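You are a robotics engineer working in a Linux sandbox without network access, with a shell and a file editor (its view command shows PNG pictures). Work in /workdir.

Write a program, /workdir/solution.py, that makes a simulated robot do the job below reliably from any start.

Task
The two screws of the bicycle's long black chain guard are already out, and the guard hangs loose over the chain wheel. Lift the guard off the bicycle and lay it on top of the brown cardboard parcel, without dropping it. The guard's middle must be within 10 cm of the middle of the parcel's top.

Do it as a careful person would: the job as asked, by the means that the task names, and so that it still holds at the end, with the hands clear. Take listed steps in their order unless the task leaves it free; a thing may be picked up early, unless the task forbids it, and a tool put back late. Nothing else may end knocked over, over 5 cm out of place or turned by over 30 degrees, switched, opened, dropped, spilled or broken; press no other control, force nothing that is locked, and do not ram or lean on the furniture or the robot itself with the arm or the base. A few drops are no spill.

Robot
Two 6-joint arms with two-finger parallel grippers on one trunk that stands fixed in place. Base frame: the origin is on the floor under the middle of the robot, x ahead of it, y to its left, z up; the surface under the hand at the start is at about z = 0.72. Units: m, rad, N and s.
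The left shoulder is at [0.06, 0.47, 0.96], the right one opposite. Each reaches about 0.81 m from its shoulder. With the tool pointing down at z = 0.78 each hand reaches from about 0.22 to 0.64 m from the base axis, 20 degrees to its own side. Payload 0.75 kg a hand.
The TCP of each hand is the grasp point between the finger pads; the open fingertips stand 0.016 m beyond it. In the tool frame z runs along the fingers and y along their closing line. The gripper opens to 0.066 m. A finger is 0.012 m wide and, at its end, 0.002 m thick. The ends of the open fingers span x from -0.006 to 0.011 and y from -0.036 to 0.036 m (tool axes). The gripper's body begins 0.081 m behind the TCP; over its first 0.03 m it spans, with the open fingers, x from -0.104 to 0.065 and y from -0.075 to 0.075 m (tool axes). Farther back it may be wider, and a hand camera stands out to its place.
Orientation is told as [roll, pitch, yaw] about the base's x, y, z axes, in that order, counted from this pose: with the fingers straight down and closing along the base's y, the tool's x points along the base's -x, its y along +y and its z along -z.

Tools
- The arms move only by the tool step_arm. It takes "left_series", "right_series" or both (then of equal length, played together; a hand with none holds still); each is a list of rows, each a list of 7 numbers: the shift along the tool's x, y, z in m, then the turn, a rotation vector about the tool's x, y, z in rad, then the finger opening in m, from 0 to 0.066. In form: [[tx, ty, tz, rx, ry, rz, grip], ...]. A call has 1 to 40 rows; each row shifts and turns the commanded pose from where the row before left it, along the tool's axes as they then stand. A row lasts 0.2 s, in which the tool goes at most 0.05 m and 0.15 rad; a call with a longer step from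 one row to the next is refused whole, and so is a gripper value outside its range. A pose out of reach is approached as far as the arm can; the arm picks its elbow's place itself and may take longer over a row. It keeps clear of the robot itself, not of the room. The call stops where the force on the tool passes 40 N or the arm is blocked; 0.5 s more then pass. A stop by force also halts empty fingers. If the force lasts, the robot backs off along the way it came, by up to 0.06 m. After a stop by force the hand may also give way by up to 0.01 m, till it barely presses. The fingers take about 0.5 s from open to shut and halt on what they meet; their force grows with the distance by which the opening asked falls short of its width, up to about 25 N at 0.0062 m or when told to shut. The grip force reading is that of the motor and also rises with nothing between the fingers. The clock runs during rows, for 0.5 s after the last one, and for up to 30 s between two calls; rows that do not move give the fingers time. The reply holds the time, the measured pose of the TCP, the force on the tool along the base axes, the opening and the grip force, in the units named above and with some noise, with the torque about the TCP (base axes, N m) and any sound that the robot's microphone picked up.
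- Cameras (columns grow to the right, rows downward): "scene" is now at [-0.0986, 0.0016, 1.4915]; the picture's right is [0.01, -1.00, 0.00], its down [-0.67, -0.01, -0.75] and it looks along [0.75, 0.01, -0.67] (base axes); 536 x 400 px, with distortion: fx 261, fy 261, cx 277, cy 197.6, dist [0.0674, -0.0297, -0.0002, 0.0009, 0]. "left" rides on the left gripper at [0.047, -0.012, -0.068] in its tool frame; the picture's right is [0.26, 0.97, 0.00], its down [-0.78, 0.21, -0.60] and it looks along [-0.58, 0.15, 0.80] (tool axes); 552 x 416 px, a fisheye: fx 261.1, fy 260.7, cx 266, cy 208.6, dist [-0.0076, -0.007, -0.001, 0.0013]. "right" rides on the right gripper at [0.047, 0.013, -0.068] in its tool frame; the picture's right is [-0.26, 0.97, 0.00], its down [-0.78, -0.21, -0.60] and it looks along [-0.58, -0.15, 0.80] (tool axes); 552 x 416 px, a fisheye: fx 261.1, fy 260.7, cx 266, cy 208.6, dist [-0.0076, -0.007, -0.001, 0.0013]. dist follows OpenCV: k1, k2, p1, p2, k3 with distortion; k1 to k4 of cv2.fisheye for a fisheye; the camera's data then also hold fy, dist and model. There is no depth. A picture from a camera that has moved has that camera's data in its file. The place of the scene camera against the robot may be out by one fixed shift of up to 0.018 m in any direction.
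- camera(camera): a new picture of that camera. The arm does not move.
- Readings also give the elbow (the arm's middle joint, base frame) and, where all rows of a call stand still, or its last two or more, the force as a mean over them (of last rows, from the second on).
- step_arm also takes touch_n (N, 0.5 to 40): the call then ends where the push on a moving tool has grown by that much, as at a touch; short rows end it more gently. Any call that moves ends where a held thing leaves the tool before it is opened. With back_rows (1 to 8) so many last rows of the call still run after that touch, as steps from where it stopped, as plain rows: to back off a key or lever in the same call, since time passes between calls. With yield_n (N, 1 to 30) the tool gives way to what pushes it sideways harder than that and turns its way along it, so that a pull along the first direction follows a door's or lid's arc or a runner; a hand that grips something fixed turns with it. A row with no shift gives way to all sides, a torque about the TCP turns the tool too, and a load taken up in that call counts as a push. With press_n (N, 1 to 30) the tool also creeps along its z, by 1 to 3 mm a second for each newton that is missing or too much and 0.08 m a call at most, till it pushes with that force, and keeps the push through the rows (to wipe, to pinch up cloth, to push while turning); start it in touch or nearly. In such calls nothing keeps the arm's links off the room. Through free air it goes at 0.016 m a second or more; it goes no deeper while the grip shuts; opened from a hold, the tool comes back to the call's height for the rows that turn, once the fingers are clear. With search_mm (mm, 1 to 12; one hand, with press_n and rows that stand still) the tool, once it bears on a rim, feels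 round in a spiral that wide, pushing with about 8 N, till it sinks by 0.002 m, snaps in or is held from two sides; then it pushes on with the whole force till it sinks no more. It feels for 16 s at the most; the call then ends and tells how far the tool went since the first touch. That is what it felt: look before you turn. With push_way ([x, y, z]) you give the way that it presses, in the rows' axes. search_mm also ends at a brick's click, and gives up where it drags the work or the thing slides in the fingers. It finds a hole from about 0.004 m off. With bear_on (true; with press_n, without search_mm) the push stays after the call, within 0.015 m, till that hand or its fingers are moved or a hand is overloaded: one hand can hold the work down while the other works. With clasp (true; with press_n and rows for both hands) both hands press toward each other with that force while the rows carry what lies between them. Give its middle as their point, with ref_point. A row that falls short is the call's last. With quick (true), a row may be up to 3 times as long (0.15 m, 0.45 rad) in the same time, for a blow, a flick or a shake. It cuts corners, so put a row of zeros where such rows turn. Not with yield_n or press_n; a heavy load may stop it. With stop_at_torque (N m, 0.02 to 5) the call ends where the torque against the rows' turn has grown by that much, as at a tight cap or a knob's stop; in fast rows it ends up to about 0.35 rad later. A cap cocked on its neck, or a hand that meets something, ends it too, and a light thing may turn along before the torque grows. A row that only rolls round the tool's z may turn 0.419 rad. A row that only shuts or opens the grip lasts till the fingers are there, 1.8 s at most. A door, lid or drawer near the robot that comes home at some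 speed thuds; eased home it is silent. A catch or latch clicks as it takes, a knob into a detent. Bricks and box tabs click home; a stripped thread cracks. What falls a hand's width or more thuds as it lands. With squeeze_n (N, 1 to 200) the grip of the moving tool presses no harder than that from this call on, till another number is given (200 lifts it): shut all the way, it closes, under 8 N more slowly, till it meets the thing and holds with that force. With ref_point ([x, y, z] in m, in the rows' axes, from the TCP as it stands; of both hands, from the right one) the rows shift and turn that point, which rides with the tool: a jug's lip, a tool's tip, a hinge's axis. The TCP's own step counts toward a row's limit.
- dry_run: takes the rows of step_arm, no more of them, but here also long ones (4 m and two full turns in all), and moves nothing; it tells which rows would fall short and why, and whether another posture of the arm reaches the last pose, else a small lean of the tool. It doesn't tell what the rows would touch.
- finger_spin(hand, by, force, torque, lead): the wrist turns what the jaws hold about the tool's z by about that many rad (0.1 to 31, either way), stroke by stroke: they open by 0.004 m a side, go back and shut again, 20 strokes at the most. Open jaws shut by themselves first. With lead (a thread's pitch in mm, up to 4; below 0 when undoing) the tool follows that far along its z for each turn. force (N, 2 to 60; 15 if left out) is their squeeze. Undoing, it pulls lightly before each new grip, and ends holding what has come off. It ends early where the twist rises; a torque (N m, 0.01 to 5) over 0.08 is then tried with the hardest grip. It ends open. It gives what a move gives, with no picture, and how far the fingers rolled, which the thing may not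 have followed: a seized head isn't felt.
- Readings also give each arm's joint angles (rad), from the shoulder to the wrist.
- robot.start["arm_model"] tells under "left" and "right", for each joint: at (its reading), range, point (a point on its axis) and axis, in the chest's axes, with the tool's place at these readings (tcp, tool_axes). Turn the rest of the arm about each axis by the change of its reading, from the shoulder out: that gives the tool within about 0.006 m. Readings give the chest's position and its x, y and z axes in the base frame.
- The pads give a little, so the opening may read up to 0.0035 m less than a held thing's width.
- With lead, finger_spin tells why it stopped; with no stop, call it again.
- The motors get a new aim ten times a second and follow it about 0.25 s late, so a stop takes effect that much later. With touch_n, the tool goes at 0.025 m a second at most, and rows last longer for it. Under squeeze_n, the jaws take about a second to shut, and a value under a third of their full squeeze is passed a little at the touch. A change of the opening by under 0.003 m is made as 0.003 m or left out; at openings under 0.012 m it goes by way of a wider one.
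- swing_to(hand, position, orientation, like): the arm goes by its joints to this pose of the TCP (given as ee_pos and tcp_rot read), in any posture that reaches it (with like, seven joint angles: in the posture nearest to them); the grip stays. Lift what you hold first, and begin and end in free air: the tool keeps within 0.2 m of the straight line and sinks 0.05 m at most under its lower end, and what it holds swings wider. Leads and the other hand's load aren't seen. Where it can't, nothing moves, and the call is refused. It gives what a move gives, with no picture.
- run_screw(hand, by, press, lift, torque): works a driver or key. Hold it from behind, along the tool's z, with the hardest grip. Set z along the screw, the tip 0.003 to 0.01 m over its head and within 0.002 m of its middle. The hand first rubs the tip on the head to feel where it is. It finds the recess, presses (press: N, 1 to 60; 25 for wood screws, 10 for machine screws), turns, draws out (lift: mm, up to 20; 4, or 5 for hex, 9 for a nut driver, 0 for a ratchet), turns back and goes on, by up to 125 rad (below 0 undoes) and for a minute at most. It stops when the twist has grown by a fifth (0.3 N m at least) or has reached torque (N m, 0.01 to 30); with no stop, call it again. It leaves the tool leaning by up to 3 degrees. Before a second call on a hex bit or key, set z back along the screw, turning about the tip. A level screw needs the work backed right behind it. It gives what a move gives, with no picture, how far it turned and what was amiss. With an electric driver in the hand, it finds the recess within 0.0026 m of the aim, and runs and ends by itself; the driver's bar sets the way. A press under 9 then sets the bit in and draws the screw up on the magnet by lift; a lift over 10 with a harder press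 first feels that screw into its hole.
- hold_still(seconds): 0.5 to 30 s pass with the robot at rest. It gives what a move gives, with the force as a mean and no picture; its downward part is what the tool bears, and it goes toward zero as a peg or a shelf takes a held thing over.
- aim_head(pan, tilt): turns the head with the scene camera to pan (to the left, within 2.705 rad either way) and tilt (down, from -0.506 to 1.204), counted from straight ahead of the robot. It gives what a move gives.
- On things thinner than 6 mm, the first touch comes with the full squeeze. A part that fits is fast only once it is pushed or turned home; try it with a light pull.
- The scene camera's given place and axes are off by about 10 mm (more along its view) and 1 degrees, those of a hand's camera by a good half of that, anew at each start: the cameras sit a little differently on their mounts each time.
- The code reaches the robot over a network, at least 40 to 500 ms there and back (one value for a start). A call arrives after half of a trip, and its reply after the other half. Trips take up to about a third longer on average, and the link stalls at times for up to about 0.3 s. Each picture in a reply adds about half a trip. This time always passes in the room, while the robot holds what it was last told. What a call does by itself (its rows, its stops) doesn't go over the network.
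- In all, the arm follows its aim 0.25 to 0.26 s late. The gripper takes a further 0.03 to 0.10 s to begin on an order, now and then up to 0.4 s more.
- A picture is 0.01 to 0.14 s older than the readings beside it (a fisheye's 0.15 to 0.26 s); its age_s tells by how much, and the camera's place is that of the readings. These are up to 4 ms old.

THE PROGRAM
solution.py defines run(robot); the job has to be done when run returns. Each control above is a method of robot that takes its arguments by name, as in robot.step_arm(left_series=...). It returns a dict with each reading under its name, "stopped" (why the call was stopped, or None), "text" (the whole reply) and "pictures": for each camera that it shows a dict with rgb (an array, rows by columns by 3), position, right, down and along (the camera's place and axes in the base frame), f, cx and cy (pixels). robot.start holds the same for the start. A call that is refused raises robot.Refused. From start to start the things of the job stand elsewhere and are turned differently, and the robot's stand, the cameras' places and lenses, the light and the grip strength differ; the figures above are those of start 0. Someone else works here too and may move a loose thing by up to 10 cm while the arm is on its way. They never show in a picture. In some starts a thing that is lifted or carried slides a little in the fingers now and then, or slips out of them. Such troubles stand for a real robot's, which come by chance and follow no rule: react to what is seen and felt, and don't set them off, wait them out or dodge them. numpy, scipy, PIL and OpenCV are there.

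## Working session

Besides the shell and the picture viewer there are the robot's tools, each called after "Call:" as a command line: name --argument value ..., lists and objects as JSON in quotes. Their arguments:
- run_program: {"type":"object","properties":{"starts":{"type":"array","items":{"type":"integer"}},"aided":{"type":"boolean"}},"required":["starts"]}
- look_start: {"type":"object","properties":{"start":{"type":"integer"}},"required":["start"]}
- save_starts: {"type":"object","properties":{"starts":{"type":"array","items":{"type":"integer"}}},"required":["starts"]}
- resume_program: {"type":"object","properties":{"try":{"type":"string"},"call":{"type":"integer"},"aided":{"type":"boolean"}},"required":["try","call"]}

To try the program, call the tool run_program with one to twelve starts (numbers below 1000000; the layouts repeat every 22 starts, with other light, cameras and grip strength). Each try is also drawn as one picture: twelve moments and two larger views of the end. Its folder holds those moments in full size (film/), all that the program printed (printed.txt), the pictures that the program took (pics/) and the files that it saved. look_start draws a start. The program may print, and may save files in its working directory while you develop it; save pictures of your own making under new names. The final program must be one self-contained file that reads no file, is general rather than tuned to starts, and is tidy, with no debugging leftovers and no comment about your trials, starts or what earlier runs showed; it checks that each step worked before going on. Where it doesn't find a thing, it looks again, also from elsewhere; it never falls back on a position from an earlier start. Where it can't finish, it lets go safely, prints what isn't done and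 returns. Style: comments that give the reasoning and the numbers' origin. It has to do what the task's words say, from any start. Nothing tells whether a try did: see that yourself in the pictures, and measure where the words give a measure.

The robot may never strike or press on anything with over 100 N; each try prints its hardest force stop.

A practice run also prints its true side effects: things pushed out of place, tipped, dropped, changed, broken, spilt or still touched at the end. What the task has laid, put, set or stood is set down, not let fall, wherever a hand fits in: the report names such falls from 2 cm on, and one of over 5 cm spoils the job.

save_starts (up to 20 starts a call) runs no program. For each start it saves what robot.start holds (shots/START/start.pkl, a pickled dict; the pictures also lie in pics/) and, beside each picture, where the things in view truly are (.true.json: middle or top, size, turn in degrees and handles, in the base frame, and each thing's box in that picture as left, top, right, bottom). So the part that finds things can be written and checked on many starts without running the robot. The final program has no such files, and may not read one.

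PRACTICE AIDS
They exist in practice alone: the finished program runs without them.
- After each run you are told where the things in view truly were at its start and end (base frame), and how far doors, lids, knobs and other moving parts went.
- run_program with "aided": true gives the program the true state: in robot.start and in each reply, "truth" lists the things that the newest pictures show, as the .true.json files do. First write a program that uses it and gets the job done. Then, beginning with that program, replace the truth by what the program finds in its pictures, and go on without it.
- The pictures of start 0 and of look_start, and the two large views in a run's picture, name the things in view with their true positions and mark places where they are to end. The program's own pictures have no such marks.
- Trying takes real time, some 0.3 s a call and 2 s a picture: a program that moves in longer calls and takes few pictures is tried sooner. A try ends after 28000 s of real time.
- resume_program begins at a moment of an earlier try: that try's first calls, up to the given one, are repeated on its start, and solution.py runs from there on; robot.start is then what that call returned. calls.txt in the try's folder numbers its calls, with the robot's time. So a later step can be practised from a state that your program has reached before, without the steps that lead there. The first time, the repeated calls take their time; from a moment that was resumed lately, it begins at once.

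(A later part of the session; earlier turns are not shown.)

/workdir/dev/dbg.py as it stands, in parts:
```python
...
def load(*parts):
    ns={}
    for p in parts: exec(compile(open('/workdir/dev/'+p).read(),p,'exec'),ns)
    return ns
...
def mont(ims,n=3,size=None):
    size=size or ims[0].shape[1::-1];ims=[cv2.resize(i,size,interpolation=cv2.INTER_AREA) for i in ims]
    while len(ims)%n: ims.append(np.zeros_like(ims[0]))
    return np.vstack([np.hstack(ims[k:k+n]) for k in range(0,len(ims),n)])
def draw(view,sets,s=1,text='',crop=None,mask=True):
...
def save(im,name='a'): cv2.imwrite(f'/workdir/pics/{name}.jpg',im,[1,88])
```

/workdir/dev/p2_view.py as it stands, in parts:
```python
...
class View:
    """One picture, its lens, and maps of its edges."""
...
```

View /workdir/pics/a.jpg

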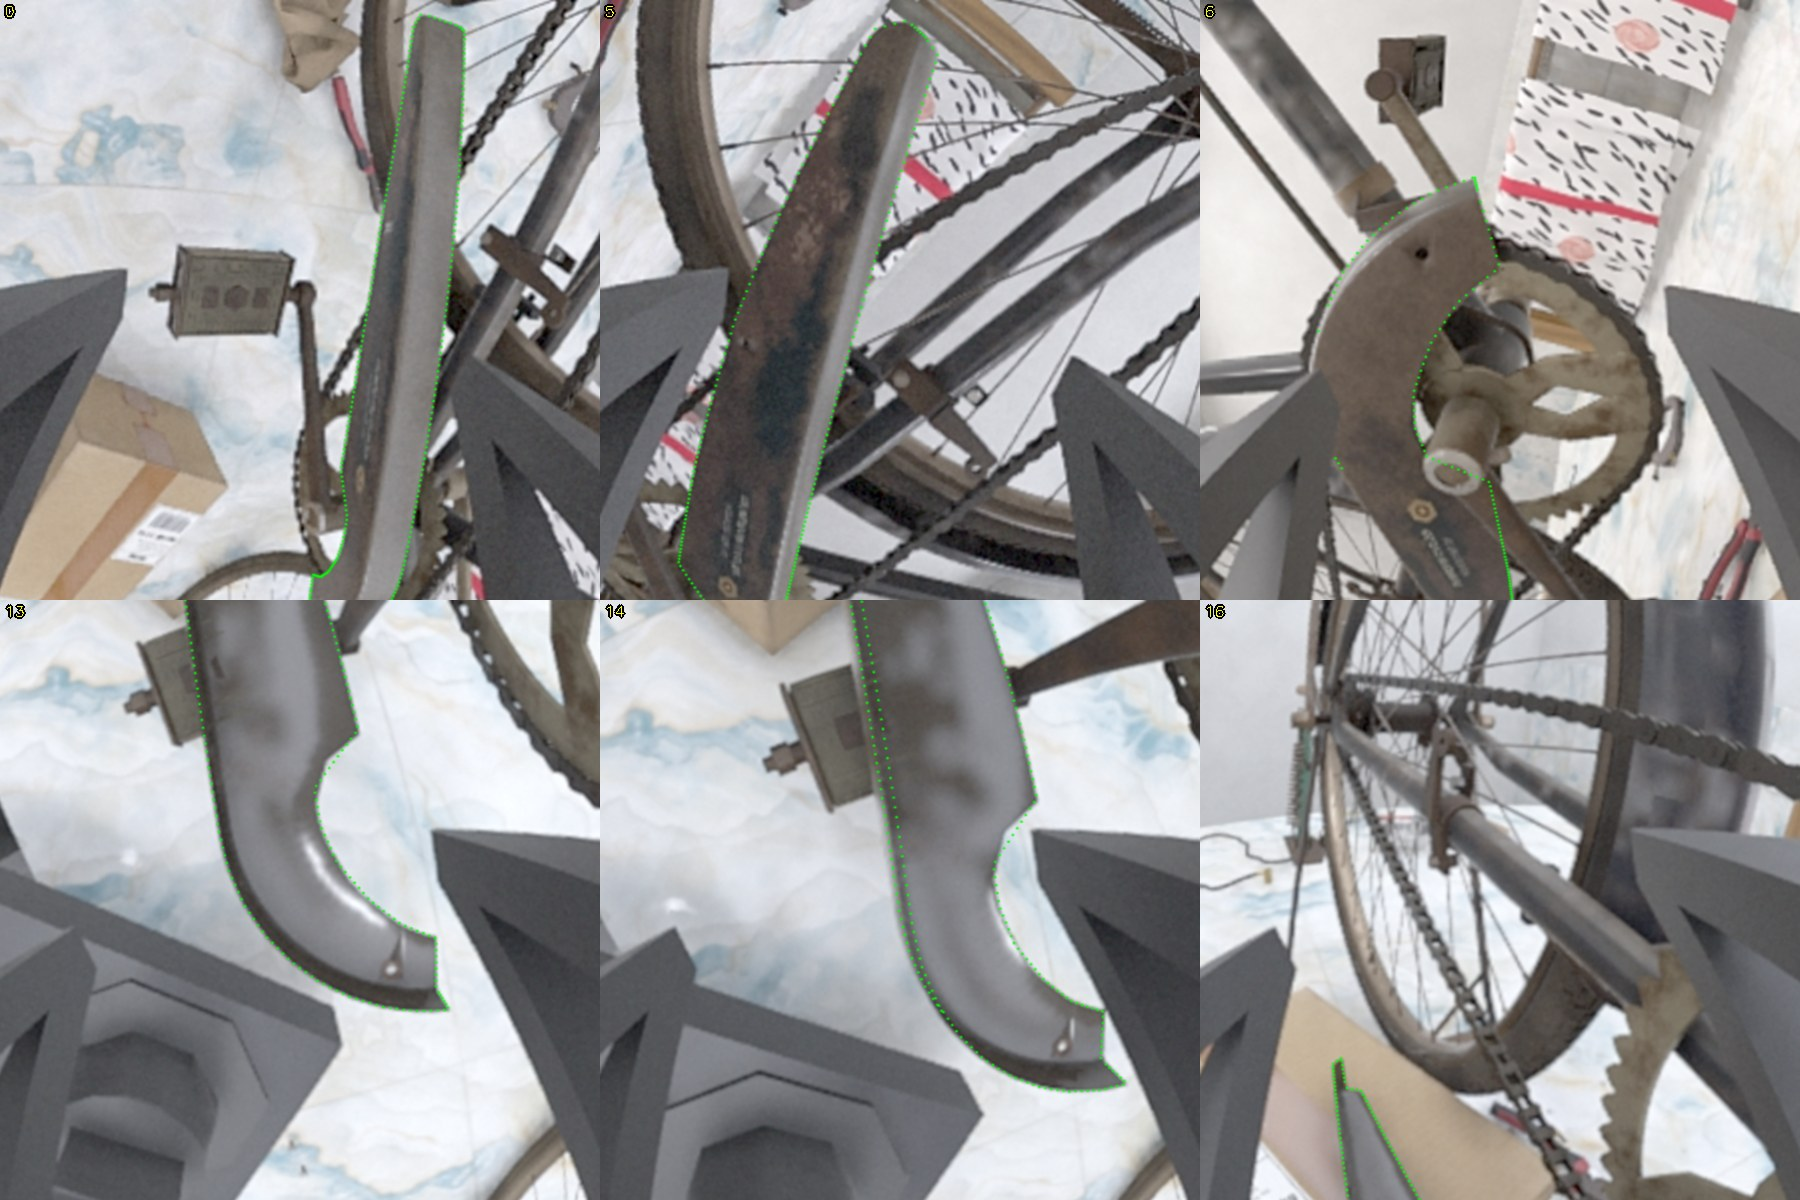

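```bash
cd /workdir; ls; ls dev; ls runs; wc -l dev/*.py; cat dev/p1_geom.py
```

```text
dev
pics
runs
shots
solution.py
start0
tab.py
G0.pkl
ba2.pkl
base.py
data.py
dbg.py
e1.py
e2.py
e3.py
e4.py
e5.py
e6.py
e7.py
fing.py
fing2.py
g1.py
g2.py
gfit.pkl
hdr.py
mont.py
p1_geom.py
p2_view.py
p3_models.py
sfm.py
t1.py
t2.py
t3.py
t4.py
t5.py
002_start1
004_start0
005_start0
006_start6
007_start0
008_start5
009_start0
010_start8
   57 dev/base.py
   16 dev/data.py
   22 dev/dbg.py
   12 dev/e1.py
   12 dev/e2.py
   10 dev/e3.py
   18 dev/e4.py
    7 dev/e5.py
    6 dev/e6.py
    8 dev/e7.py
   21 dev/fing.py
   38 dev/fing2.py
   11 dev/g1.py
   41 dev/g2.py
   41 dev/hdr.py
   11 dev/mont.py
   73 dev/p1_geom.py
  201 dev/p2_view.py
   97 dev/p3_models.py
   61 dev/sfm.py
    9 dev/t1.py
   20 dev/t2.py
   13 dev/t3.py
   22 dev/t4.py
   23 dev/t5.py
  850 total
import cv2
import numpy as np
from scipy.ndimage import map_coordinates
from scipy.spatial.transform import Rotation

X, Y, Z = np.eye(3)
HANDS = ("left", "right")
TABLE = 0.72                                # height of the counter (robot's description)


# ---------------------------------------------------------------- poses (4 x 4 matrices)

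def unit(v):
    v = np.asarray(v, float)
    return v / (np.linalg.norm(v, axis=-1, keepdims=True) + 1e-12)


def pose(rotation=np.eye(3), position=(0, 0, 0)):
    T = np.eye(4)
    T[:3, :3], T[:3, 3] = rotation, position
    return T


def turn(vector):
    return Rotation.from_rotvec(vector).as_matrix()


def turn_of(rotation):
    return Rotation.from_matrix(rotation).as_rotvec()


def inverse(T):
    return pose(T[:3, :3].T, -T[:3, :3].T @ T[:3, 3])


def apply(T, points):
    """Points carried by one pose, or by each pose of a stack."""
    points = np.asarray(points)
    moved = np.atleast_2d(points) @ np.swapaxes(T[..., :3, :3], -1, -2) + T[..., None, :3, 3]
    return moved[..., 0, :] if points.ndim == 1 else moved


def shifted(T, by):
    return pose(T[:3, :3], T[:3, 3] + by)


def axes(z, y):
    """The rotation with this z axis whose y axis is nearest to y."""
    z = unit(z)
    x = unit(np.cross(y, z))
    return np.column_stack([x, np.cross(z, x), z])


def nudged(T, steps, pivot):
    """T after steps (shift, turn about pivot), all in T's own axes; one step or a stack."""
    steps = np.asarray(steps)
    D = np.zeros(steps.shape[:-1] + (4, 4))
    D[..., :3, :3] = turn(steps[..., 3:])
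    D[..., :3, 3] = steps[..., :3] + pivot - D[..., :3, :3] @ pivot
    D[..., 3, 3] = 1
    return T @ D


def along(corners, step):
    """Evenly spaced points on a polyline, and the direction at each."""
    corners = np.asarray(corners, float)
    legs = np.diff(corners, axis=0)
    run = np.r_[0, np.cumsum(np.linalg.norm(legs, axis=1))]
    count = max(1, round(run[-1] / step))
    at = (np.arange(count) + 0.5) * run[-1] / count
    points = np.column_stack([np.interp(at, run, c) for c in corners.T])
    return points, unit(legs[np.searchsorted(run, at) - 1])
```

```bash
cd /workdir; cat dev/p2_view.py; cat dev/p3_models.py
```

```text
# ---------------------------------------------------------------- pictures

BINS = 16                                   # directions of an edge's bright side


class View:
    """One picture, its lens, and maps of its edges."""

    def __init__(self, picture):
        self.lens = picture
        frame = np.column_stack([picture["right"], picture["down"], picture["along"]])
        self.place = pose(Rotation.from_matrix(frame).as_matrix(), picture["position"])
        rgb = np.asarray(picture["rgb"], np.float32)
        self.height, self.width = rgb.shape[:2]
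        self.usable = np.zeros(rgb.shape[:2], np.uint8)
        self.usable[2:-2, 2:-2] = 1
        if picture.get("model") == "fisheye":   # its picture is black beyond 285 px
            v, u = np.indices(rgb.shape[:2])
            self.usable[np.hypot(u - picture["cx"], v - picture["cy"]) > 278] = 0
        # The counter is white marble, so the brightest tenth gives exposure and colour cast.
        grey = rgb.mean(2)
        white = rgb[grey >= np.percentile(grey[self.usable > 0], 90)].mean(0)
        self.colour = cv2.GaussianBlur(rgb / (white + 1), (0, 0), 1.0)
        self.grey = self.colour.mean(2)
        # The root lifts the weak edges between black parts.
        lifted = np.sqrt(self.grey + 0.01)
        self.slope = [cv2.Sobel(lifted, cv2.CV_32F, *d, scale=1 / 8) for d in ((1, 0), (0, 1))]
        self.fields = {}

    @property
    def eye(self):
        return self.place[:3, 3]

    def project(self, points):
        """Pixels of base-frame points; what the lens cannot see lands far outside."""
        k = self.lens["dist"]
        x, y, z = np.moveaxis((points - self.eye) @ self.place[:3, :3], -1, 0)
        if self.lens.get("model") == "fisheye":
            r = np.hypot(x, y) + 1e-9
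            angle = np.minimum(np.arctan2(r, z), 1.5)
            a2 = angle * angle
            gain = angle * (1 + a2 * (k[0] + a2 * (k[1] + a2 * (k[2] + a2 * k[3])))) / r
            u, v = x * gain, y * gain
        else:
            z = np.maximum(z, 1e-3)
            x, y = x / z, y / z
            r2 = np.minimum(x * x + y * y, 2.5)     # the polynomial folds back farther out
            gain = 1 + r2 * (k[0] + r2 * (k[1] + r2 * k[4]))
            u = x * gain + 2 * k[2] * x * y + k[3] * (r2 + 2 * x * x)
            v = y * gain + 2 * k[3] * x * y + k[2] * (r2 + 2 * y * y)
        return np.stack([self.lens["f"] * u + self.lens["cx"],
                         self.lens["fy"] * v + self.lens["cy"]], -1)

    def rays(self, pixels):
        """Base-frame directions of pixels."""
        lens = self.lens
        K = np.array([[lens["f"], 0, lens["cx"]], [0, lens["fy"], lens["cy"]], [0, 0, 1]])
        model = cv2.fisheye if lens.get("model") == "fisheye" else cv2
        flat = model.undistortPoints(np.asarray(pixels, float).reshape(-1, 1, 2), K,
                                     np.asarray(lens["dist"], float))[:, 0]
        return unit(np.column_stack([flat, np.ones(len(flat))])) @ self.place[:3, :3].T

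    def cell(self, pixels):
        """Row and column of pixels; those outside fall on the unusable border."""
        return (np.clip(pixels[..., 1] + 0.5, 0, self.height - 1).astype(int),
                np.clip(pixels[..., 0] + 0.5, 0, self.width - 1).astype(int))

    def sees(self, points):
        return self.usable[self.cell(self.project(points))] > 0

    def hide(self, points, margin):
        """Marks the hull of these points, widened by margin (px), as blocking the view."""
        hull = cv2.convexHull(np.clip(self.project(points), -3000, 3000).astype(np.int32))
        cv2.fillConvexPoly(self.usable, hull, 0)
        cv2.polylines(self.usable, [hull], True, 0, 2 * margin)
        self.fields = {}

    def field(self, spread):
        """Per direction: how well an edge within about `spread` px supports an outline."""
        if not self.fields:
            gx, gy = self.slope
            size = np.hypot(gx, gy) + 1e-9
            v, u = np.indices(size.shape, np.float32)
            crest = np.ones(size.shape, bool)
            for side in (1, -1):
                crest &= size >= cv2.remap(size, u + side * gx / size, v + side * gy / size,
                                           cv2.INTER_LINEAR)
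            # Saturating at a step of some 4 % of white makes faint and strong edges count alike.
            strength = crest * self.usable * size ** 2 / (size ** 2 + 0.014 ** 2)
            bearing = np.arctan2(gy, gx)
            lobes = np.array([strength * np.exp(12 * (np.cos(bearing - b * 2 * np.pi / BINS) - 1))
                              for b in range(BINS)], np.float32)
            # The background is mostly, but not always, the brighter side.
            self.fields[0] = lobes + 0.6 * np.roll(lobes, BINS // 2, 0)
        if spread not in self.fields:
            lobes = np.array([cv2.GaussianBlur(m, (0, 0), spread) for m in self.fields[0]])
            lobes = np.minimum(lobes * spread * 2.5, 1)
            lobes -= 0.7 * lobes.mean(0)            # clutter fits every direction, so none
            lobes[:, self.usable == 0] = 0.15       # hidden parts speak neither for nor against
            self.fields[spread] = lobes
        return self.fields[spread]


def edge_strip(corners, outward, step):
    """Rows (point, direction, outward direction) along an edge of a model."""
    points, ahead = along(corners, step)
    out = outward(points, ahead) if callable(outward) else np.broadcast_to(outward, points.shape)
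    return np.stack([points, ahead, out], 1)


def outline(view, edges, T):
    """Pixels, outward normals and pixels per metre of model edges at one pose or a stack."""
    at = view.project(apply(T, edges[:, 0]))
    ahead = view.project(apply(T, edges[:, 0] + 1e-3 * edges[:, 1])) - at
    out = view.project(apply(T, edges[:, 0] + 1e-3 * edges[:, 2])) - at
    normal = unit(ahead[..., ::-1] * [1, -1])
    normal *= np.where((normal * out).sum(-1, keepdims=True) < 0, -1, 1)
    return at, normal, 1e3 * np.linalg.norm(ahead, axis=-1)


def bin_of(normal):
    return np.round(np.arctan2(normal[..., 1], normal[..., 0]) * BINS / 2 / np.pi).astype(int) % BINS


def thinned(view, edges, T, count):
    """At most `count` edge points in sight, spread evenly over the picture."""
    at, _, scale = outline(view, edges, T)
    run = np.cumsum(scale * view.usable[view.cell(at)])
    if run[-1] <= 0:
        return edges[:0]
    return edges[np.unique(np.searchsorted(run, (np.arange(count) + 0.5) * run[-1] / count))]


def leverage(view, edges, T, pivot):
    """Outline, and how many pixels each point moves outward per unit of each step of T."""
    at, normal, _ = outline(view, edges, T)
    moved = view.project(apply(nudged(T, 1e-4 * np.eye(6), pivot), edges[:, 0]))
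    return at, normal, ((moved - at) * normal).sum(-1).T / 1e-4


def nearest_edges(view, at, normal, reach):
    """Offset (px) along each normal of the best edge within reach, and its weight."""
    offsets = np.arange(-reach - 1, reach + 1.01, 0.5)
    tangent = normal[:, ::-1] * [1, -1]
    grid = (at[:, None, None] + offsets[:, None, None] * normal[:, None, None]
            + np.arange(-2, 3)[:, None] * tangent[:, None, None])
    gx, gy = (map_coordinates(s, [grid[..., 1], grid[..., 0]], order=1).mean(2) for s in view.slope)
    across = gx * normal[:, :1] + gy * normal[:, 1:]
    size = np.abs(across)
    before, peak, after = size[:, :-2], size[:, 1:-1], size[:, 2:]
    weight = (peak ** 2 / (peak ** 2 + 0.01 ** 2) * (peak >= before) * (peak >= after)
              * (peak / (np.hypot(gx, gy)[:, 1:-1] + 1e-9)) ** 8
              * np.where(across[:, 1:-1] > 0, 1, 0.7) * np.exp(-(offsets[1:-1] / reach) ** 2))
    best = np.arange(len(at)), weight.argmax(1)
    fine = 0.25 * (after - before)[best] / ((2 * peak - before - after)[best] + 1e-9)
    return offsets[1:-1][best[1]] + np.clip(fine, -0.25, 0.25), weight[best] * view.usable[view.cell(at)]


def align(view, model, T, doubt, pivot=np.zeros(3), spreads=(8, 5, 3, 2), swarm=2500):
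    """Moves a model from about T until its outline lies on the picture's edges.

    `doubt` holds the standard deviations of T (shift, turn about pivot; own axes). A swarm
    of poses is narrowed on ever sharper edge maps, which gets past the bicycle's many false
    edges; least squares then gives the last fraction of a pixel. Returns the pose and the
    share of the outline that edges bear out.
    """
    doubt, pivot = np.asarray(doubt, float), np.asarray(pivot, float)
    prior = np.diag(doubt ** -2.0)
    chance = np.random.default_rng(0)
    steps = chance.normal(size=(3 * swarm, 6)) * doubt
    steps[0] = 0
    best = steps[0]
    for spread in np.repeat(spreads, 2):
        now = nudged(T, best, pivot)
        edges = thinned(view, model.edges(apply(inverse(now), view.eye)), now, 110)
        if len(edges) < 12:
            return T, 0.0
        _, normal, lever = leverage(view, edges, now, pivot)
        poses = nudged(T, steps, pivot)
        cells = view.cell(view.project(apply(poses, edges[:, 0])))
        merit = view.field(spread)[(bin_of(normal), *cells)].mean(1)
        merit -= model.misfit(view, poses) + 0.004 * ((steps / doubt) ** 2).sum(1)
        leaders = steps[np.argsort(-merit)[:swarm // 40]]
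        best = leaders[0]
        # Offspring scatter such that their outlines move by about the present spread.
        scatter = np.linalg.inv(lever.T @ lever / len(lever) / (0.4 * spread) ** 2 + 4 * prior)
        steps = np.vstack([leaders, np.repeat(leaders, 40, 0)
                           + chance.normal(size=(40 * len(leaders), 6)) @ np.linalg.cholesky(scatter).T])
    for reach in (4, 3, 3, 2, 2, 2):
        now = nudged(T, best, pivot)
        edges = thinned(view, model.edges(apply(inverse(now), view.eye)), now, 250)
        if len(edges) < 12:
            return T, 0.0
        at, normal, lever = leverage(view, edges, now, pivot)
        offset, weight = nearest_edges(view, at, normal, reach)
        # Neighbouring points err together, so each counts as if it were 3 px uncertain.
        trust = lever.T * weight / (1 + (2 * offset / reach) ** 2) / 3.0 ** 2
        best = best + np.linalg.solve(trust @ lever + prior, trust @ offset - prior @ best)
    return nudged(T, best, pivot), float(np.mean((weight > 0.25) & (np.abs(offset) < 1.5)))


# ---------------------------------------------------------------- shapes

class Fingers:
    """The fingertips' outline as the hand camera sees it, in the tool frame."""

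    def __init__(self, opening):
        self.opening = opening

    def side(self, sign, points):
        return (np.asarray(points) + [0, self.opening / 2, 0]) * [1, sign, 1]

    def edges(self, eye):
        # Measured in hand-camera pictures: the back of a finger, its end, the edge of its pad.
        lines = (([[0.0085, 0.0022, 0.0174], [0.0162, 0.0177, -0.02]], X + Y),
                 ([[0.0085, 0, 0.0174], [-0.001, 0, 0.0174]], Z),
                 ([[-0.001, 0, 0.0174], [-0.0214, 0.0054, -0.04]], -X - Y))
        return np.concatenate([edge_strip(self.side(s, line), out * [1, s, 1], 0.001)
                               for s in (1, -1) for line, out in lines])

    def hulls(self):
        """Point sets whose hulls cover the fingers: a wedge and a root for each."""
        wedge = [[0.0085, 0, 0.0174], [-0.001, 0, 0.0174], [0.0085, 0.0022, 0.0174],
                 [0.018, 0.002, -0.026], [0.018, 0.021, -0.026], [-0.017, 0.004, -0.026]]
        root = [[x, y, z] for x in (-0.028, 0.025) for y in (0.007, 0.029) for z in (-0.06, -0.1)]
        root = wedge[3:] + root + [[0.025, y, -0.035] for y in (0.007, 0.029)]
        return [self.side(s, part) for s in (1, -1) for part in (wedge, root)]

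    def misfit(self, view, poses):
        return 0.0


class Guard:
    """The chain guard: a flat plate shaped like a hockey stick, with a flange along its top.

    Its frame lies in the middle of its 0.498 x 0.111 x 0.031 m box: x to the curved nose,
    y to the flange, z out of the lettered face. The outline was measured in close pictures.
    """

    FACE, RIM, TOP, ROUND = 0.0155, -0.0155, 0.0555, 0.005
    BACK = np.array([[-0.249, 0.042], [-0.248, 0.05], [-0.242, 0.0555], [0.138, 0.0555]]
                    + [[0.138 + 0.111 * np.sin(a), -0.0555 + 0.111 * np.cos(a)]
                       for a in np.radians(np.arange(10, 91, 10))])
    BELLY = np.array([[0.249, -0.0555], [0.212, -0.0555], [0.199, -0.031], [0.184, -0.016],
                      [0.166, -0.007], [0.143, -0.002], [0.122, -0.007], [0.103, -0.024],
                      [0, -0.013], [-0.1, 0.003], [-0.243, 0.036], [-0.249, 0.042]])

    def __init__(self):
        def left_of(points, ahead):
            return np.cross(Z, ahead)

        def at(line, z):
            return np.column_stack([line, np.full(len(line), z)])

        self.bend = edge_strip(at(self.BACK, self.FACE - self.ROUND), left_of, 0.002)
        self.bend[:, 0] -= self.ROUND * self.bend[:, 2]         # the axis of the rounded corner
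        self.sheet = np.concatenate([
            edge_strip(at(self.BACK, self.RIM), -Z, 0.002),
            edge_strip(at(self.BELLY, self.FACE), left_of, 0.002)] + [
            edge_strip([[*end, self.RIM], [*end, self.FACE - self.ROUND]], -Y, 0.002)
            for end in self.BACK[[0, -1]]])
        self.plate = np.vstack([self.BACK, self.BELLY]).astype(np.float32)
        spine = self.bend[5::12]
        self.inside = np.vstack([spine[:, 0] - 0.004 * spine[:, 2] + self.ROUND * Z,
                                 spine[4:, 0] - 0.024 * spine[4:, 2] + self.ROUND * Z])
        self.body = np.vstack([self.sheet[::5, 0], self.bend[::5, 0], self.inside])

    def covered(self, points, eye):
        """Which points the guard's own plate or flange hides from the eye."""
        sight = unit(eye - points)
        run = (self.FACE - points[:, 2]) / sight[:, 2]
        hidden = np.array([r > 0.004 and cv2.pointPolygonTest(self.plate, tuple(p), False) > 0
                           for r, p in zip(run, points[:, :2] + run[:, None] * sight[:, :2])])
        legs, gap = np.diff(self.BACK, axis=0), self.BACK[:-1] - points[:, None, :2]
        cross = sight[:, :1] * legs[:, 1] - sight[:, 1:2] * legs[:, 0] + 1e-12
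        run = (gap[..., 0] * legs[:, 1] - gap[..., 1] * legs[:, 0]) / cross
        share = (gap[..., 0] * sight[:, 1:2] - gap[..., 1] * sight[:, :1]) / cross
        depth = points[:, 2:] + run * sight[:, 2:]
        return hidden | ((run > 0.004) & (share >= 0) & (share <= 1)
                         & (depth > self.RIM) & (depth < self.FACE - self.ROUND)).any(1)

    def edges(self, eye):
        """The edges in sight; the rounded corner counts where it is the silhouette."""
        centre, ahead, out = np.moveaxis(self.bend, 1, 0)
        sight = eye - centre
        graze = unit(np.cross(ahead, sight))
        graze *= np.sign((graze * (out + Z)).sum(1, keepdims=True))
        rim = ((sight * out).sum(1) > 0) != (sight[:, 2] > 0)
        corner = np.stack([centre + self.ROUND * graze, ahead, graze], 1)[rim]
        edges = np.concatenate([self.sheet, corner])
        return edges[~self.covered(edges[:, 0], eye)]

    def misfit(self, view, poses):
        """The share of the plate that would lie on something bright."""
        cells = view.cell(view.project(apply(poses, self.inside)))
        return (np.clip((view.grey[cells] - 0.45) * 5, 0, 1) * view.usable[cells]).mean(-1)
```

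```bash
cd /workdir; cat dev/base.py; cat dev/hdr.py; cat dev/dbg.py; cat dev/data.py; cat dev/mont.py
```

```text
import numpy as np, cv2, pickle, time
from scipy.spatial.transform import Rotation as Rot
def rv(v): return Rot.from_rotvec(v).as_matrix()
def logr(R): return Rot.from_matrix(R).as_rotvec()
def unit(v):
    v=np.asarray(v,float); return v/np.linalg.norm(v)
def Rx(a): return rv([a,0,0])
def Ry(a): return rv([0,a,0])
def Rz(a): return rv([0,0,a])
DOWN=np.diag([-1.,1,-1])
def pose(R,p):
    T=np.eye(4);T[:3,:3]=R;T[:3,3]=p;return T
def inv(T): return pose(T[:3,:3].T,-T[:3,:3].T@T[:3,3])
def tcp(r,h): return pose(Rot.from_euler('xyz',r[h+'_tcp_rot']).as_matrix()@DOWN,r[h+'_ee_pos'])
def frame(z,y):
    z=unit(z);x=unit(np.cross(y,z));return np.c_[x,np.cross(z,x),z]
SH={'left':np.array([.06,.47,.96]),'right':np.array([.06,-.47,.96])}
SG={'left':-1,'right':1}
UP=np.array([.0596,0,.3]);L1=np.linalg.norm(UP);A1=np.arctan2(UP[0],UP[2]);L2=.3;L3=.2
LO=np.array([-3.054,-1.815,.035,-3.054,-1.8326,-3.054]);HI=np.array([3.054,1.2217,3.1067,3.054,2.199,3.054])
def fk(h,q):
    s=SG[h];R=Rz(s*q[0])@Ry(q[1]);e=SH[h]+R@UP;R=R@Ry(q[2]);w=e+R[:,2]*L2
    R=R@Rz(s*q[3])@Ry(q[4])@Rz(s*q[5]);return pose(R,w+R[:,2]*L3),e,w
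def ik(h,T):
    s=SG[h];w=T[:3,3]-T[:3,2]*L3-SH[h];d=np.linalg.norm(w)
    c=(d*d-L1*L1-L2*L2)/(2*L1*L2)
    if abs(c)>1: return []
    b=np.arccos(c);az=np.arctan2(w[1],w[0])
    a=np.arctan2(np.hypot(w[0],w[1]),w[2])-np.arctan2(L2*np.sin(b),L1+L2*np.cos(b))
    q1=a-A1;q2=b+A1
    M=(Rz(az)@Ry(q1+q2)).T@T[:3,:3];out=[]
    for f in (1,-1):
        q4=f*np.arccos(np.clip(M[2,2],-1,1));q3=np.arctan2(f*M[1,2],f*M[0,2]);q5=np.arctan2(f*M[2,1],-f*M[2,0])
        q=np.array([s*az,q1,q2,s*q3,q4,s*q5])
        if (q>LO).all() and (q<HI).all(): out.append(q)
    return out
def joints(r,h): return np.delete(np.array(r[h+'_joint angles']),2)
def rows_between(A,B,grip,ds=.03,da=.12):
    w=logr(A[:3,:3].T@B[:3,:3]);d=B[:3,3]-A[:3,3]
    n=max(1,int(np.ceil(max(np.linalg.norm(d)/ds,np.linalg.norm(w)/da))))
    return [list(map(float,[*((A[:3,:3]@rv(w*i/n)).T@d/n),*(w/n),grip])) for i in range(n)]
def campose(p): return pose(np.c_[p['right'],p['down'],p['along']],p['position'])
def project(p,X,C=None):
    C=campose(p) if C is None else C
    Y=(np.asarray(X,float)-C[:3,3])@C[:3,:3];k=p['dist']
    if p['model']=='fisheye':
        r=np.hypot(Y[...,0],Y[...,1])+1e-12;t=np.arctan2(r,Y[...,2]);t2=t*t
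        s=t*(1+t2*(k[0]+t2*(k[1]+t2*(k[2]+t2*k[3]))))/r;x=Y[...,0]*s;y=Y[...,1]*s
    else:
        a=Y[...,0]/Y[...,2];b=Y[...,1]/Y[...,2];r2=a*a+b*b;s=1+r2*(k[0]+r2*(k[1]+r2*k[4]))
        x=a*s+2*k[2]*a*b+k[3]*(r2+2*a*a);y=b*s+k[2]*(r2+2*b*b)+2*k[3]*a*b
    return np.stack([p['f']*x+p['cx'],p['fy']*y+p['cy']],-1)
def rays(p,uv):
    uv=np.asarray(uv,float).reshape(-1,1,2);K=np.array([[p['f'],0,p['cx']],[0,p['fy'],p['cy']],[0,0,1]])
    if p['model']=='fisheye': n=cv2.fisheye.undistortPoints(uv,K,np.array(p['dist'],float))
    else: n=cv2.undistortPoints(uv,K,np.array(p['dist'],float))
    n=np.c_[n.reshape(-1,2),np.ones(len(uv))];return n/np.linalg.norm(n,axis=1)[:,None]

class Bot:
    def __init__(s,robot):
        s.r=robot;s.last=robot.start;s.cmd={h:tcp(robot.start,h) for h in SH};s.grip={h:.066 for h in SH};s.log=[]
    def go(s,h,T,ds=.03,da=.12,**kw):
        rows=rows_between(s.cmd[h],T,s.grip[h],ds,da)
        while rows:
            r=s.r.step_arm(**{h+'_series':rows[:40]},**kw);rows=rows[40:];s.last=r
            if r['stopped']: print('STOP',r['text']);s.cmd[h]=tcp(r,h);return r
        s.cmd[h]=T;M=tcp(r,h)
        print(h,'t',r['t'],'pos',np.round(M[:3,3],3),'err',np.round(1000*(M[:3,3]-T[:3,3]),1),np.round(np.degrees(logr(M[:3,:3]@T[:3,:3].T)),1),'F',r[h+'_contact_force'],r[h+'_ft_torque'],'w',r[h+'_grip_width'],r[h+'_finger_force'],'q',np.round(joints(r,h),2),list(r['pictures']))
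        return r
    def pic(s,c):
        r=s.r.camera(camera=c);s.log.append(r);pickle.dump(s.log,open('log.pkl','wb'));return r
    def goj(s,h,T,like=None,**kw):
        q0=joints(s.last,h);c=ik(h,s.cmd[h])
        if c: q0=min(c,key=lambda q:np.abs(q-q0).sum())
        q1=min(ik(h,T),key=lambda q:np.abs(q-(q0 if like is None else like)).sum())
        n=int(max(np.abs(q1-q0).max()/.1,1))+1;A=s.cmd[h];rows=[]
        for i in range(1,n+1):
            B=fk(h,q0+(q1-q0)*i/n)[0];rows+=rows_between(A,B,s.grip[h],.045,.14);A=B
        while rows:
            r=s.r.step_arm(**{h+'_series':rows[:40]},**kw);rows=rows[40:];s.last=r
            if r['stopped']: print('STOP',r['text']);s.cmd[h]=tcp(r,h);return r
        s.cmd[h]=T;M=tcp(r,h)
        print(h,'J t',r['t'],'pos',np.round(M[:3,3],3),'err',np.round(1000*(M[:3,3]-T[:3,3]),1),np.round(np.degrees(logr(M[:3,:3]@T[:3,:3].T)),1),'F',r[h+'_contact_force'],r[h+'_ft_torque'],'w',r[h+'_grip_width'],r[h+'_finger_force'],'q',np.round(joints(r,h),2),np.round(q1,2))
        return r
    def truth(s,cam='scene'):
        r=s.pic(cam);g=[t for t in r['truth'] if t['name']=='chain guard']
        print('   truth',[(t['centre'],t['yaw'],t['tilt'],t['foot_top_z']) for t in g])
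    def settle(s,h,T,n=4):
        for i in range(n):
            M=tcp(s.last,h);e=T[:3,3]-M[:3,3];w=logr(T[:3,:3]@M[:3,:3].T)
            if np.linalg.norm(e)<.0015: break
            C=s.cmd[h];s.go(h,pose(rv(.7*w)@C[:3,:3],C[:3,3]+.8*e));print('   off',np.round(1000*(tcp(s.last,h)-T)[:3,3],1))
def gpose(tilt=106,yaw=-92,exz=.418,c=(.605,.323,1.022)):
    ex=np.r_[np.sqrt(1-exz**2)*np.array([np.cos(np.radians(yaw)),np.sin(np.radians(yaw))]),exz]
    h=unit(np.cross(ex,[0,0,1]));u=np.cross(h,ex);s=np.cos(np.radians(tilt))/u[2];ez=h*np.sqrt(1-s*s)+u*s
    return pose(np.c_[ex,np.cross(ez,ex),ez],c)
def shift(T,v): return pose(T[:3,:3],T[:3,3]+v)
def back(T,d): return shift(T,-d*T[:3,2])
import pickle,cv2,numpy as np
def load(*parts):
    ns={}
    for p in parts: exec(compile(open('/workdir/dev/'+p).read(),p,'exec'),ns)
    return ns
def gam(im,g=.55): return (255*(im/255.)**g).astype(np.uint8)
def mont(ims,n=3,size=None):
    size=size or ims[0].shape[1::-1];ims=[cv2.resize(i,size,interpolation=cv2.INTER_AREA) for i in ims]
    while len(ims)%n: ims.append(np.zeros_like(ims[0]))
    return np.vstack([np.hstack(ims[k:k+n]) for k in range(0,len(ims),n)])
def draw(view,sets,s=1,text='',crop=None,mask=True):
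    im=gam(np.asarray(view.lens['rgb'])[...,::-1]).copy()
    if mask: im[view.usable==0]=im[view.usable==0]//2+np.uint8([60,0,0])
    im=cv2.resize(im,None,fx=s,fy=s,interpolation=cv2.INTER_CUBIC)
    for P,c in sets:
        for u in (view.project(P)+.5)*s-.5:
            if abs(u).max()<5000: cv2.circle(im,(int(u[0]*8),int(u[1]*8)),5,c,-1,cv2.LINE_AA,3)
    if crop is not None:
        c,w,h=crop;im=cv2.getRectSubPix(im,(int(w*s),int(h*s)),tuple(map(float,np.array(c)*s)))
    cv2.putText(im,text,(4,16),0,.5,(0,0,0),3);cv2.putText(im,text,(4,16),0,.5,(0,255,255),1)
    return im
def save(im,name='a'): cv2.imwrite(f'/workdir/pics/{name}.jpg',im,[1,88])
from dbg import *
globals().update(load('p1_geom.py','p2_view.py','p3_models.py'))
from fing import mount
MOUNT={h:mount(h) for h in HANDS}
def gpose(tilt=106,yaw=-92,exz=.418,c=(.605,.323,1.022)):
    ex=np.r_[np.sqrt(1-exz**2)*np.array([np.cos(np.radians(yaw)),np.sin(np.radians(yaw))]),exz]
    h=unit(np.cross(ex,[0,0,1]));u=np.cross(h,ex);s=np.cos(np.radians(tilt))/u[2];ez=h*np.sqrt(1-s*s)+u*s
    return pose(np.c_[ex,np.cross(ez,ex),ez],c)
def calib(start,h):
    v=View(pickle.load(open(f'../shots/{start}/start.pkl','rb'))['pictures'][h]);v.place=MOUNT[h]
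    T,s=align(v,Fingers(.066),np.eye(4),[.005,.004,.005,.006,.006,.006],v.eye,swarm=800);return inverse(T)@MOUNT[h]
def handview(p,h,M,w=.066):
    v=View(p);tool=v.place@inverse(MOUNT[h]);v.place=tool@M;v.tool=tool
    for P in Fingers(w).hulls(): v.hide(apply(tool,P),5)
    return v
def pics(run): return [(c,p) for r in pickle.load(open(f'../runs/{run}/log.pkl','rb')) for c,p in r['pictures'].items()]
import sys,cv2,numpy as np,pickle
def gam(im,g=.6): return (255*(im/255.)**g).astype(np.uint8)
def mont(ims,n=3,size=(552,416)):
    ims=[cv2.resize(i,size) for i in ims]
    while len(ims)%n: ims.append(np.zeros_like(ims[0]))
    return np.vstack([np.hstack(ims[k:k+n]) for k in range(0,len(ims),n)])
if __name__=='__main__':
    L=pickle.load(open(sys.argv[1]+'/log.pkl','rb'))
    ims=[gam(p['rgb'][...,::-1]) for r in L for p in r['pictures'].values()]
    a,b=(int(sys.argv[2]),int(sys.argv[3])) if len(sys.argv)>2 else (0,99)
    cv2.imwrite('/workdir/pics/a.jpg',mont(ims[a:b]),[1,92])
```

```bash
cd /workdir; cat > dev/ov.py <<'EOF'
from data import *
import sys
ims=[]
for s in map(int,sys.argv[1:]):
    st=pickle.load(open(f'../shots/{s}/start.pkl','rb'))
    v=View(st['pictures']['scene']);ims.append(draw(v,[],s=1,text=str(s),mask=False))
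save(mont(ims,3))
EOF
cd dev; python3 ov.py 0 1 3 4 5 7 8 17 19; cat ../shots/0/pics/000_scene.true.json | head -c 2500; cat fing.py; cat e4.py; cat e7.py
```

```text
{"time_s": 0.0, "things": [{"name": "chain guard", "centre": [0.605, 0.323, 1.022], "size": [0.498, 0.111, 0.031], "yaw": -92.0, "tilt": 106, "foot_top_z": [0.865, 1.178], "box": [106, 122, 258, 180]}, {"name": "parcel", "centre": [0.441, -0.056, 0.795], "size": [0.3, 0.22, 0.15], "yaw": 61.0, "tilt": 0, "foot_top_z": [0.72, 0.87], "box": [239, 194, 358, 308]}, {"name": "rear guard bracket", "centre": [0.599, 0.437, 1.11], "moves": "turns", "axis": [0.0, -1.0, 0.0], "pivot": [0.597, 0.429, 1.127], "now": 0.0, "shut_open": [0.0, 0.0], "box": [126, 124, 136, 140]}, {"name": "right pedal", "centre": [0.512, 0.332, 0.942], "moves": "turns", "axis": [1.0, 0.0, 0.0], "pivot": [0.662, 0.332, 0.942], "now": 0.0, "shut_open": [0.0, 360.0], "box": [157, 184, 189, 211]}, {"name": "front wheel", "centre": [0.622, -0.421, 1.063], "moves": "turns", "axis": [0.75, -0.61, 0.27], "pivot": [0.622, -0.421, 1.062], "now": -0.6, "shut_open": [0.0, 360.0], "box": [320, 13, 559, 229]}, {"name": "rear sprocket", "centre": [0.615, 0.697, 1.112], "moves": "turns", "axis": [1.0, 0.0, 0.0], "pivot": [0.662, 0.697, 1.112], "now": -2.3, "shut_open": [0.0, 360.0], "box": [27, 114, 59, 141]}, {"name": "rear brake stirrup", "centre": [0.659, 0.342, 1.053], "moves": "slides", "axis": [0.0, -1.0, 0.0], "now": -0.0, "shut_open": [0.0, 0.004], "box": [152, 130, 233, 149]}, {"name": "rear wheel", "centre": [0.662, 0.697, 1.112], "handles": [[0.662, 1.035, 1.113]], "moves": "turns", "axis": [1.0, 0.0, 0.0], "pivot": [0.662, 0.697, 1.112], "now": 0.0, "shut_open": [0.0, 360.0], "box": [-4, -9, 172, 208]}, {"name": "flat screwdriver", "centre": [0.406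, -0.474, 0.731], "size": [0.195, 0.023, 0.023], "yaw": -30.0, "tilt": 0, "foot_top_z": [0.72, 0.743], "box": [419, 248, 434, 295]}]}from base import *
from mont import gam,mont
from scipy.optimize import least_squares
from scipy.ndimage import map_coordinates
def mount(h):
    L=[]
    for i in range(40):
        s=pickle.load(open(f'../shots/{i}/start.pkl','rb'));L.append(inv(tcp(s,h))@campose(s['pictures'][h]))
    M=np.mean(L,0);u,_,v=np.linalg.svd(M[:3,:3]);M[:3,:3]=u@v;return M
if __name__=='__main__':
    ims=[]
    for h in ('left','right'):
        M=mount(h);print(np.round(M,4))
        for i in (3,13):
            p=pickle.load(open(f'../shots/{i}/start.pkl','rb'))['pictures'][h]
            im=cv2.resize(gam(p['rgb'][100:300,100:440,::-1],.5),None,fx=2.5,fy=2.5,interpolation=cv2.INTER_CUBIC)
            for s in (1,-1):
                L=np.array([[.024,s*.050,-.04],[.009,s*.0345,.016],[-.003,s*.033,.016],[-.024,s*.038,-.055]])
                cv2.polylines(im,[np.int32(((project(p,np.concatenate([np.linspace(a,b,8) for a,b in zip(L,L[1:])]),M)+.5-[100,100])*2.5-.5)*8)],False,(0,255,0),1,cv2.LINE_AA,3)
            ims.append(im)
    cv2.imwrite('../pics/a.jpg',mont(ims,2,(850,500)),[1,90])
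def look(c,t,y,h='right'):
    M=pose(np.array([[-.2561,-.7757,-.5767],[.9667,-.2054,-.153],[0,-.5967,.8024]]),(.047,.013,-.068))
    u,_,v=np.linalg.svd(M[:3,:3]);M[:3,:3]=u@v
    a=unit(np.array(t)-c);d=frame(unit([-.45,-.13,.85]),(0,1,0));R=frame(a,y)@d.T
    return pose(R,np.array(c)-R@M[:3,3])
def run(robot):
    b=Bot(robot);h='right';G=gpose(yaw=-137,c=(.657,-.129,1.022))
    for c,t,y in [((.3,-.05,.22),(.15,-.02,0),(0,1,0)),((.4,-.0,.1),(.2,-.02,0),(0,1,0)),((.42,.05,.0),(.2,-.02,0),(0,1,0)),((.35,.15,.0),(.18,0,0),(0,1,0)),((.28,.2,.04),(.14,.02,0),(0,0,-1)),((.22,.2,.12),(.1,.02,0),(0,0,-1))]:
        best=None
        for s in (1,-1):
            T=look(G[:3,:3]@c+G[:3,3],G[:3,:3]@t+G[:3,3],s*G[:3,:3]@y)
            print(np.round(T[:3,3],2),np.round((inv(G)@T)[:3,3],2),np.round(ik(h,T),2))
            if ik(h,T): best=T
        if robot is not None and best is not None and not DRY: b.goj(h,best);robot.hold_still(seconds=.5);b.pic(h)
DRY=__name__=='__main__'
if DRY:
    class R: start=pickle.load(open('shots/5/start.pkl','rb'))
    run(R)
def run(robot):
    b=Bot(robot);h='left';b.grip[h]=0;robot.aim_head(pan=.2,tilt=.8)
    C=b.cmd[h];b.go(h,shift(C,[-.1,-.15,.05]));C=b.cmd[h]
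    b.go(h,pose(Rz(-.25)@C[:3,:3],C[:3,3]+[.02,-.1,-.05]));b.truth()
    for p,z,y in [((.30,-.2,1.25),(.3,.7,-.7),(1,0,0)),((.22,-.15,1.2),(.7,.7,-.4),(1,0,1)),((.25,-.1,1.1),(.7,.7,0),(0,0,1)),((.42,-.2,1.2),(0,.8,-.5),(1,0,0)),((.48,-.22,1.1),(-.1,1,-.1),(1,0,0))]:
        T=pose(frame(z,y),p);print(np.round(T[:3,0],2),np.round(ik('right',T),2))
        if not ik('right',T): continue
        b.goj('right',T);robot.hold_still(seconds=.5);b.pic('right')
```

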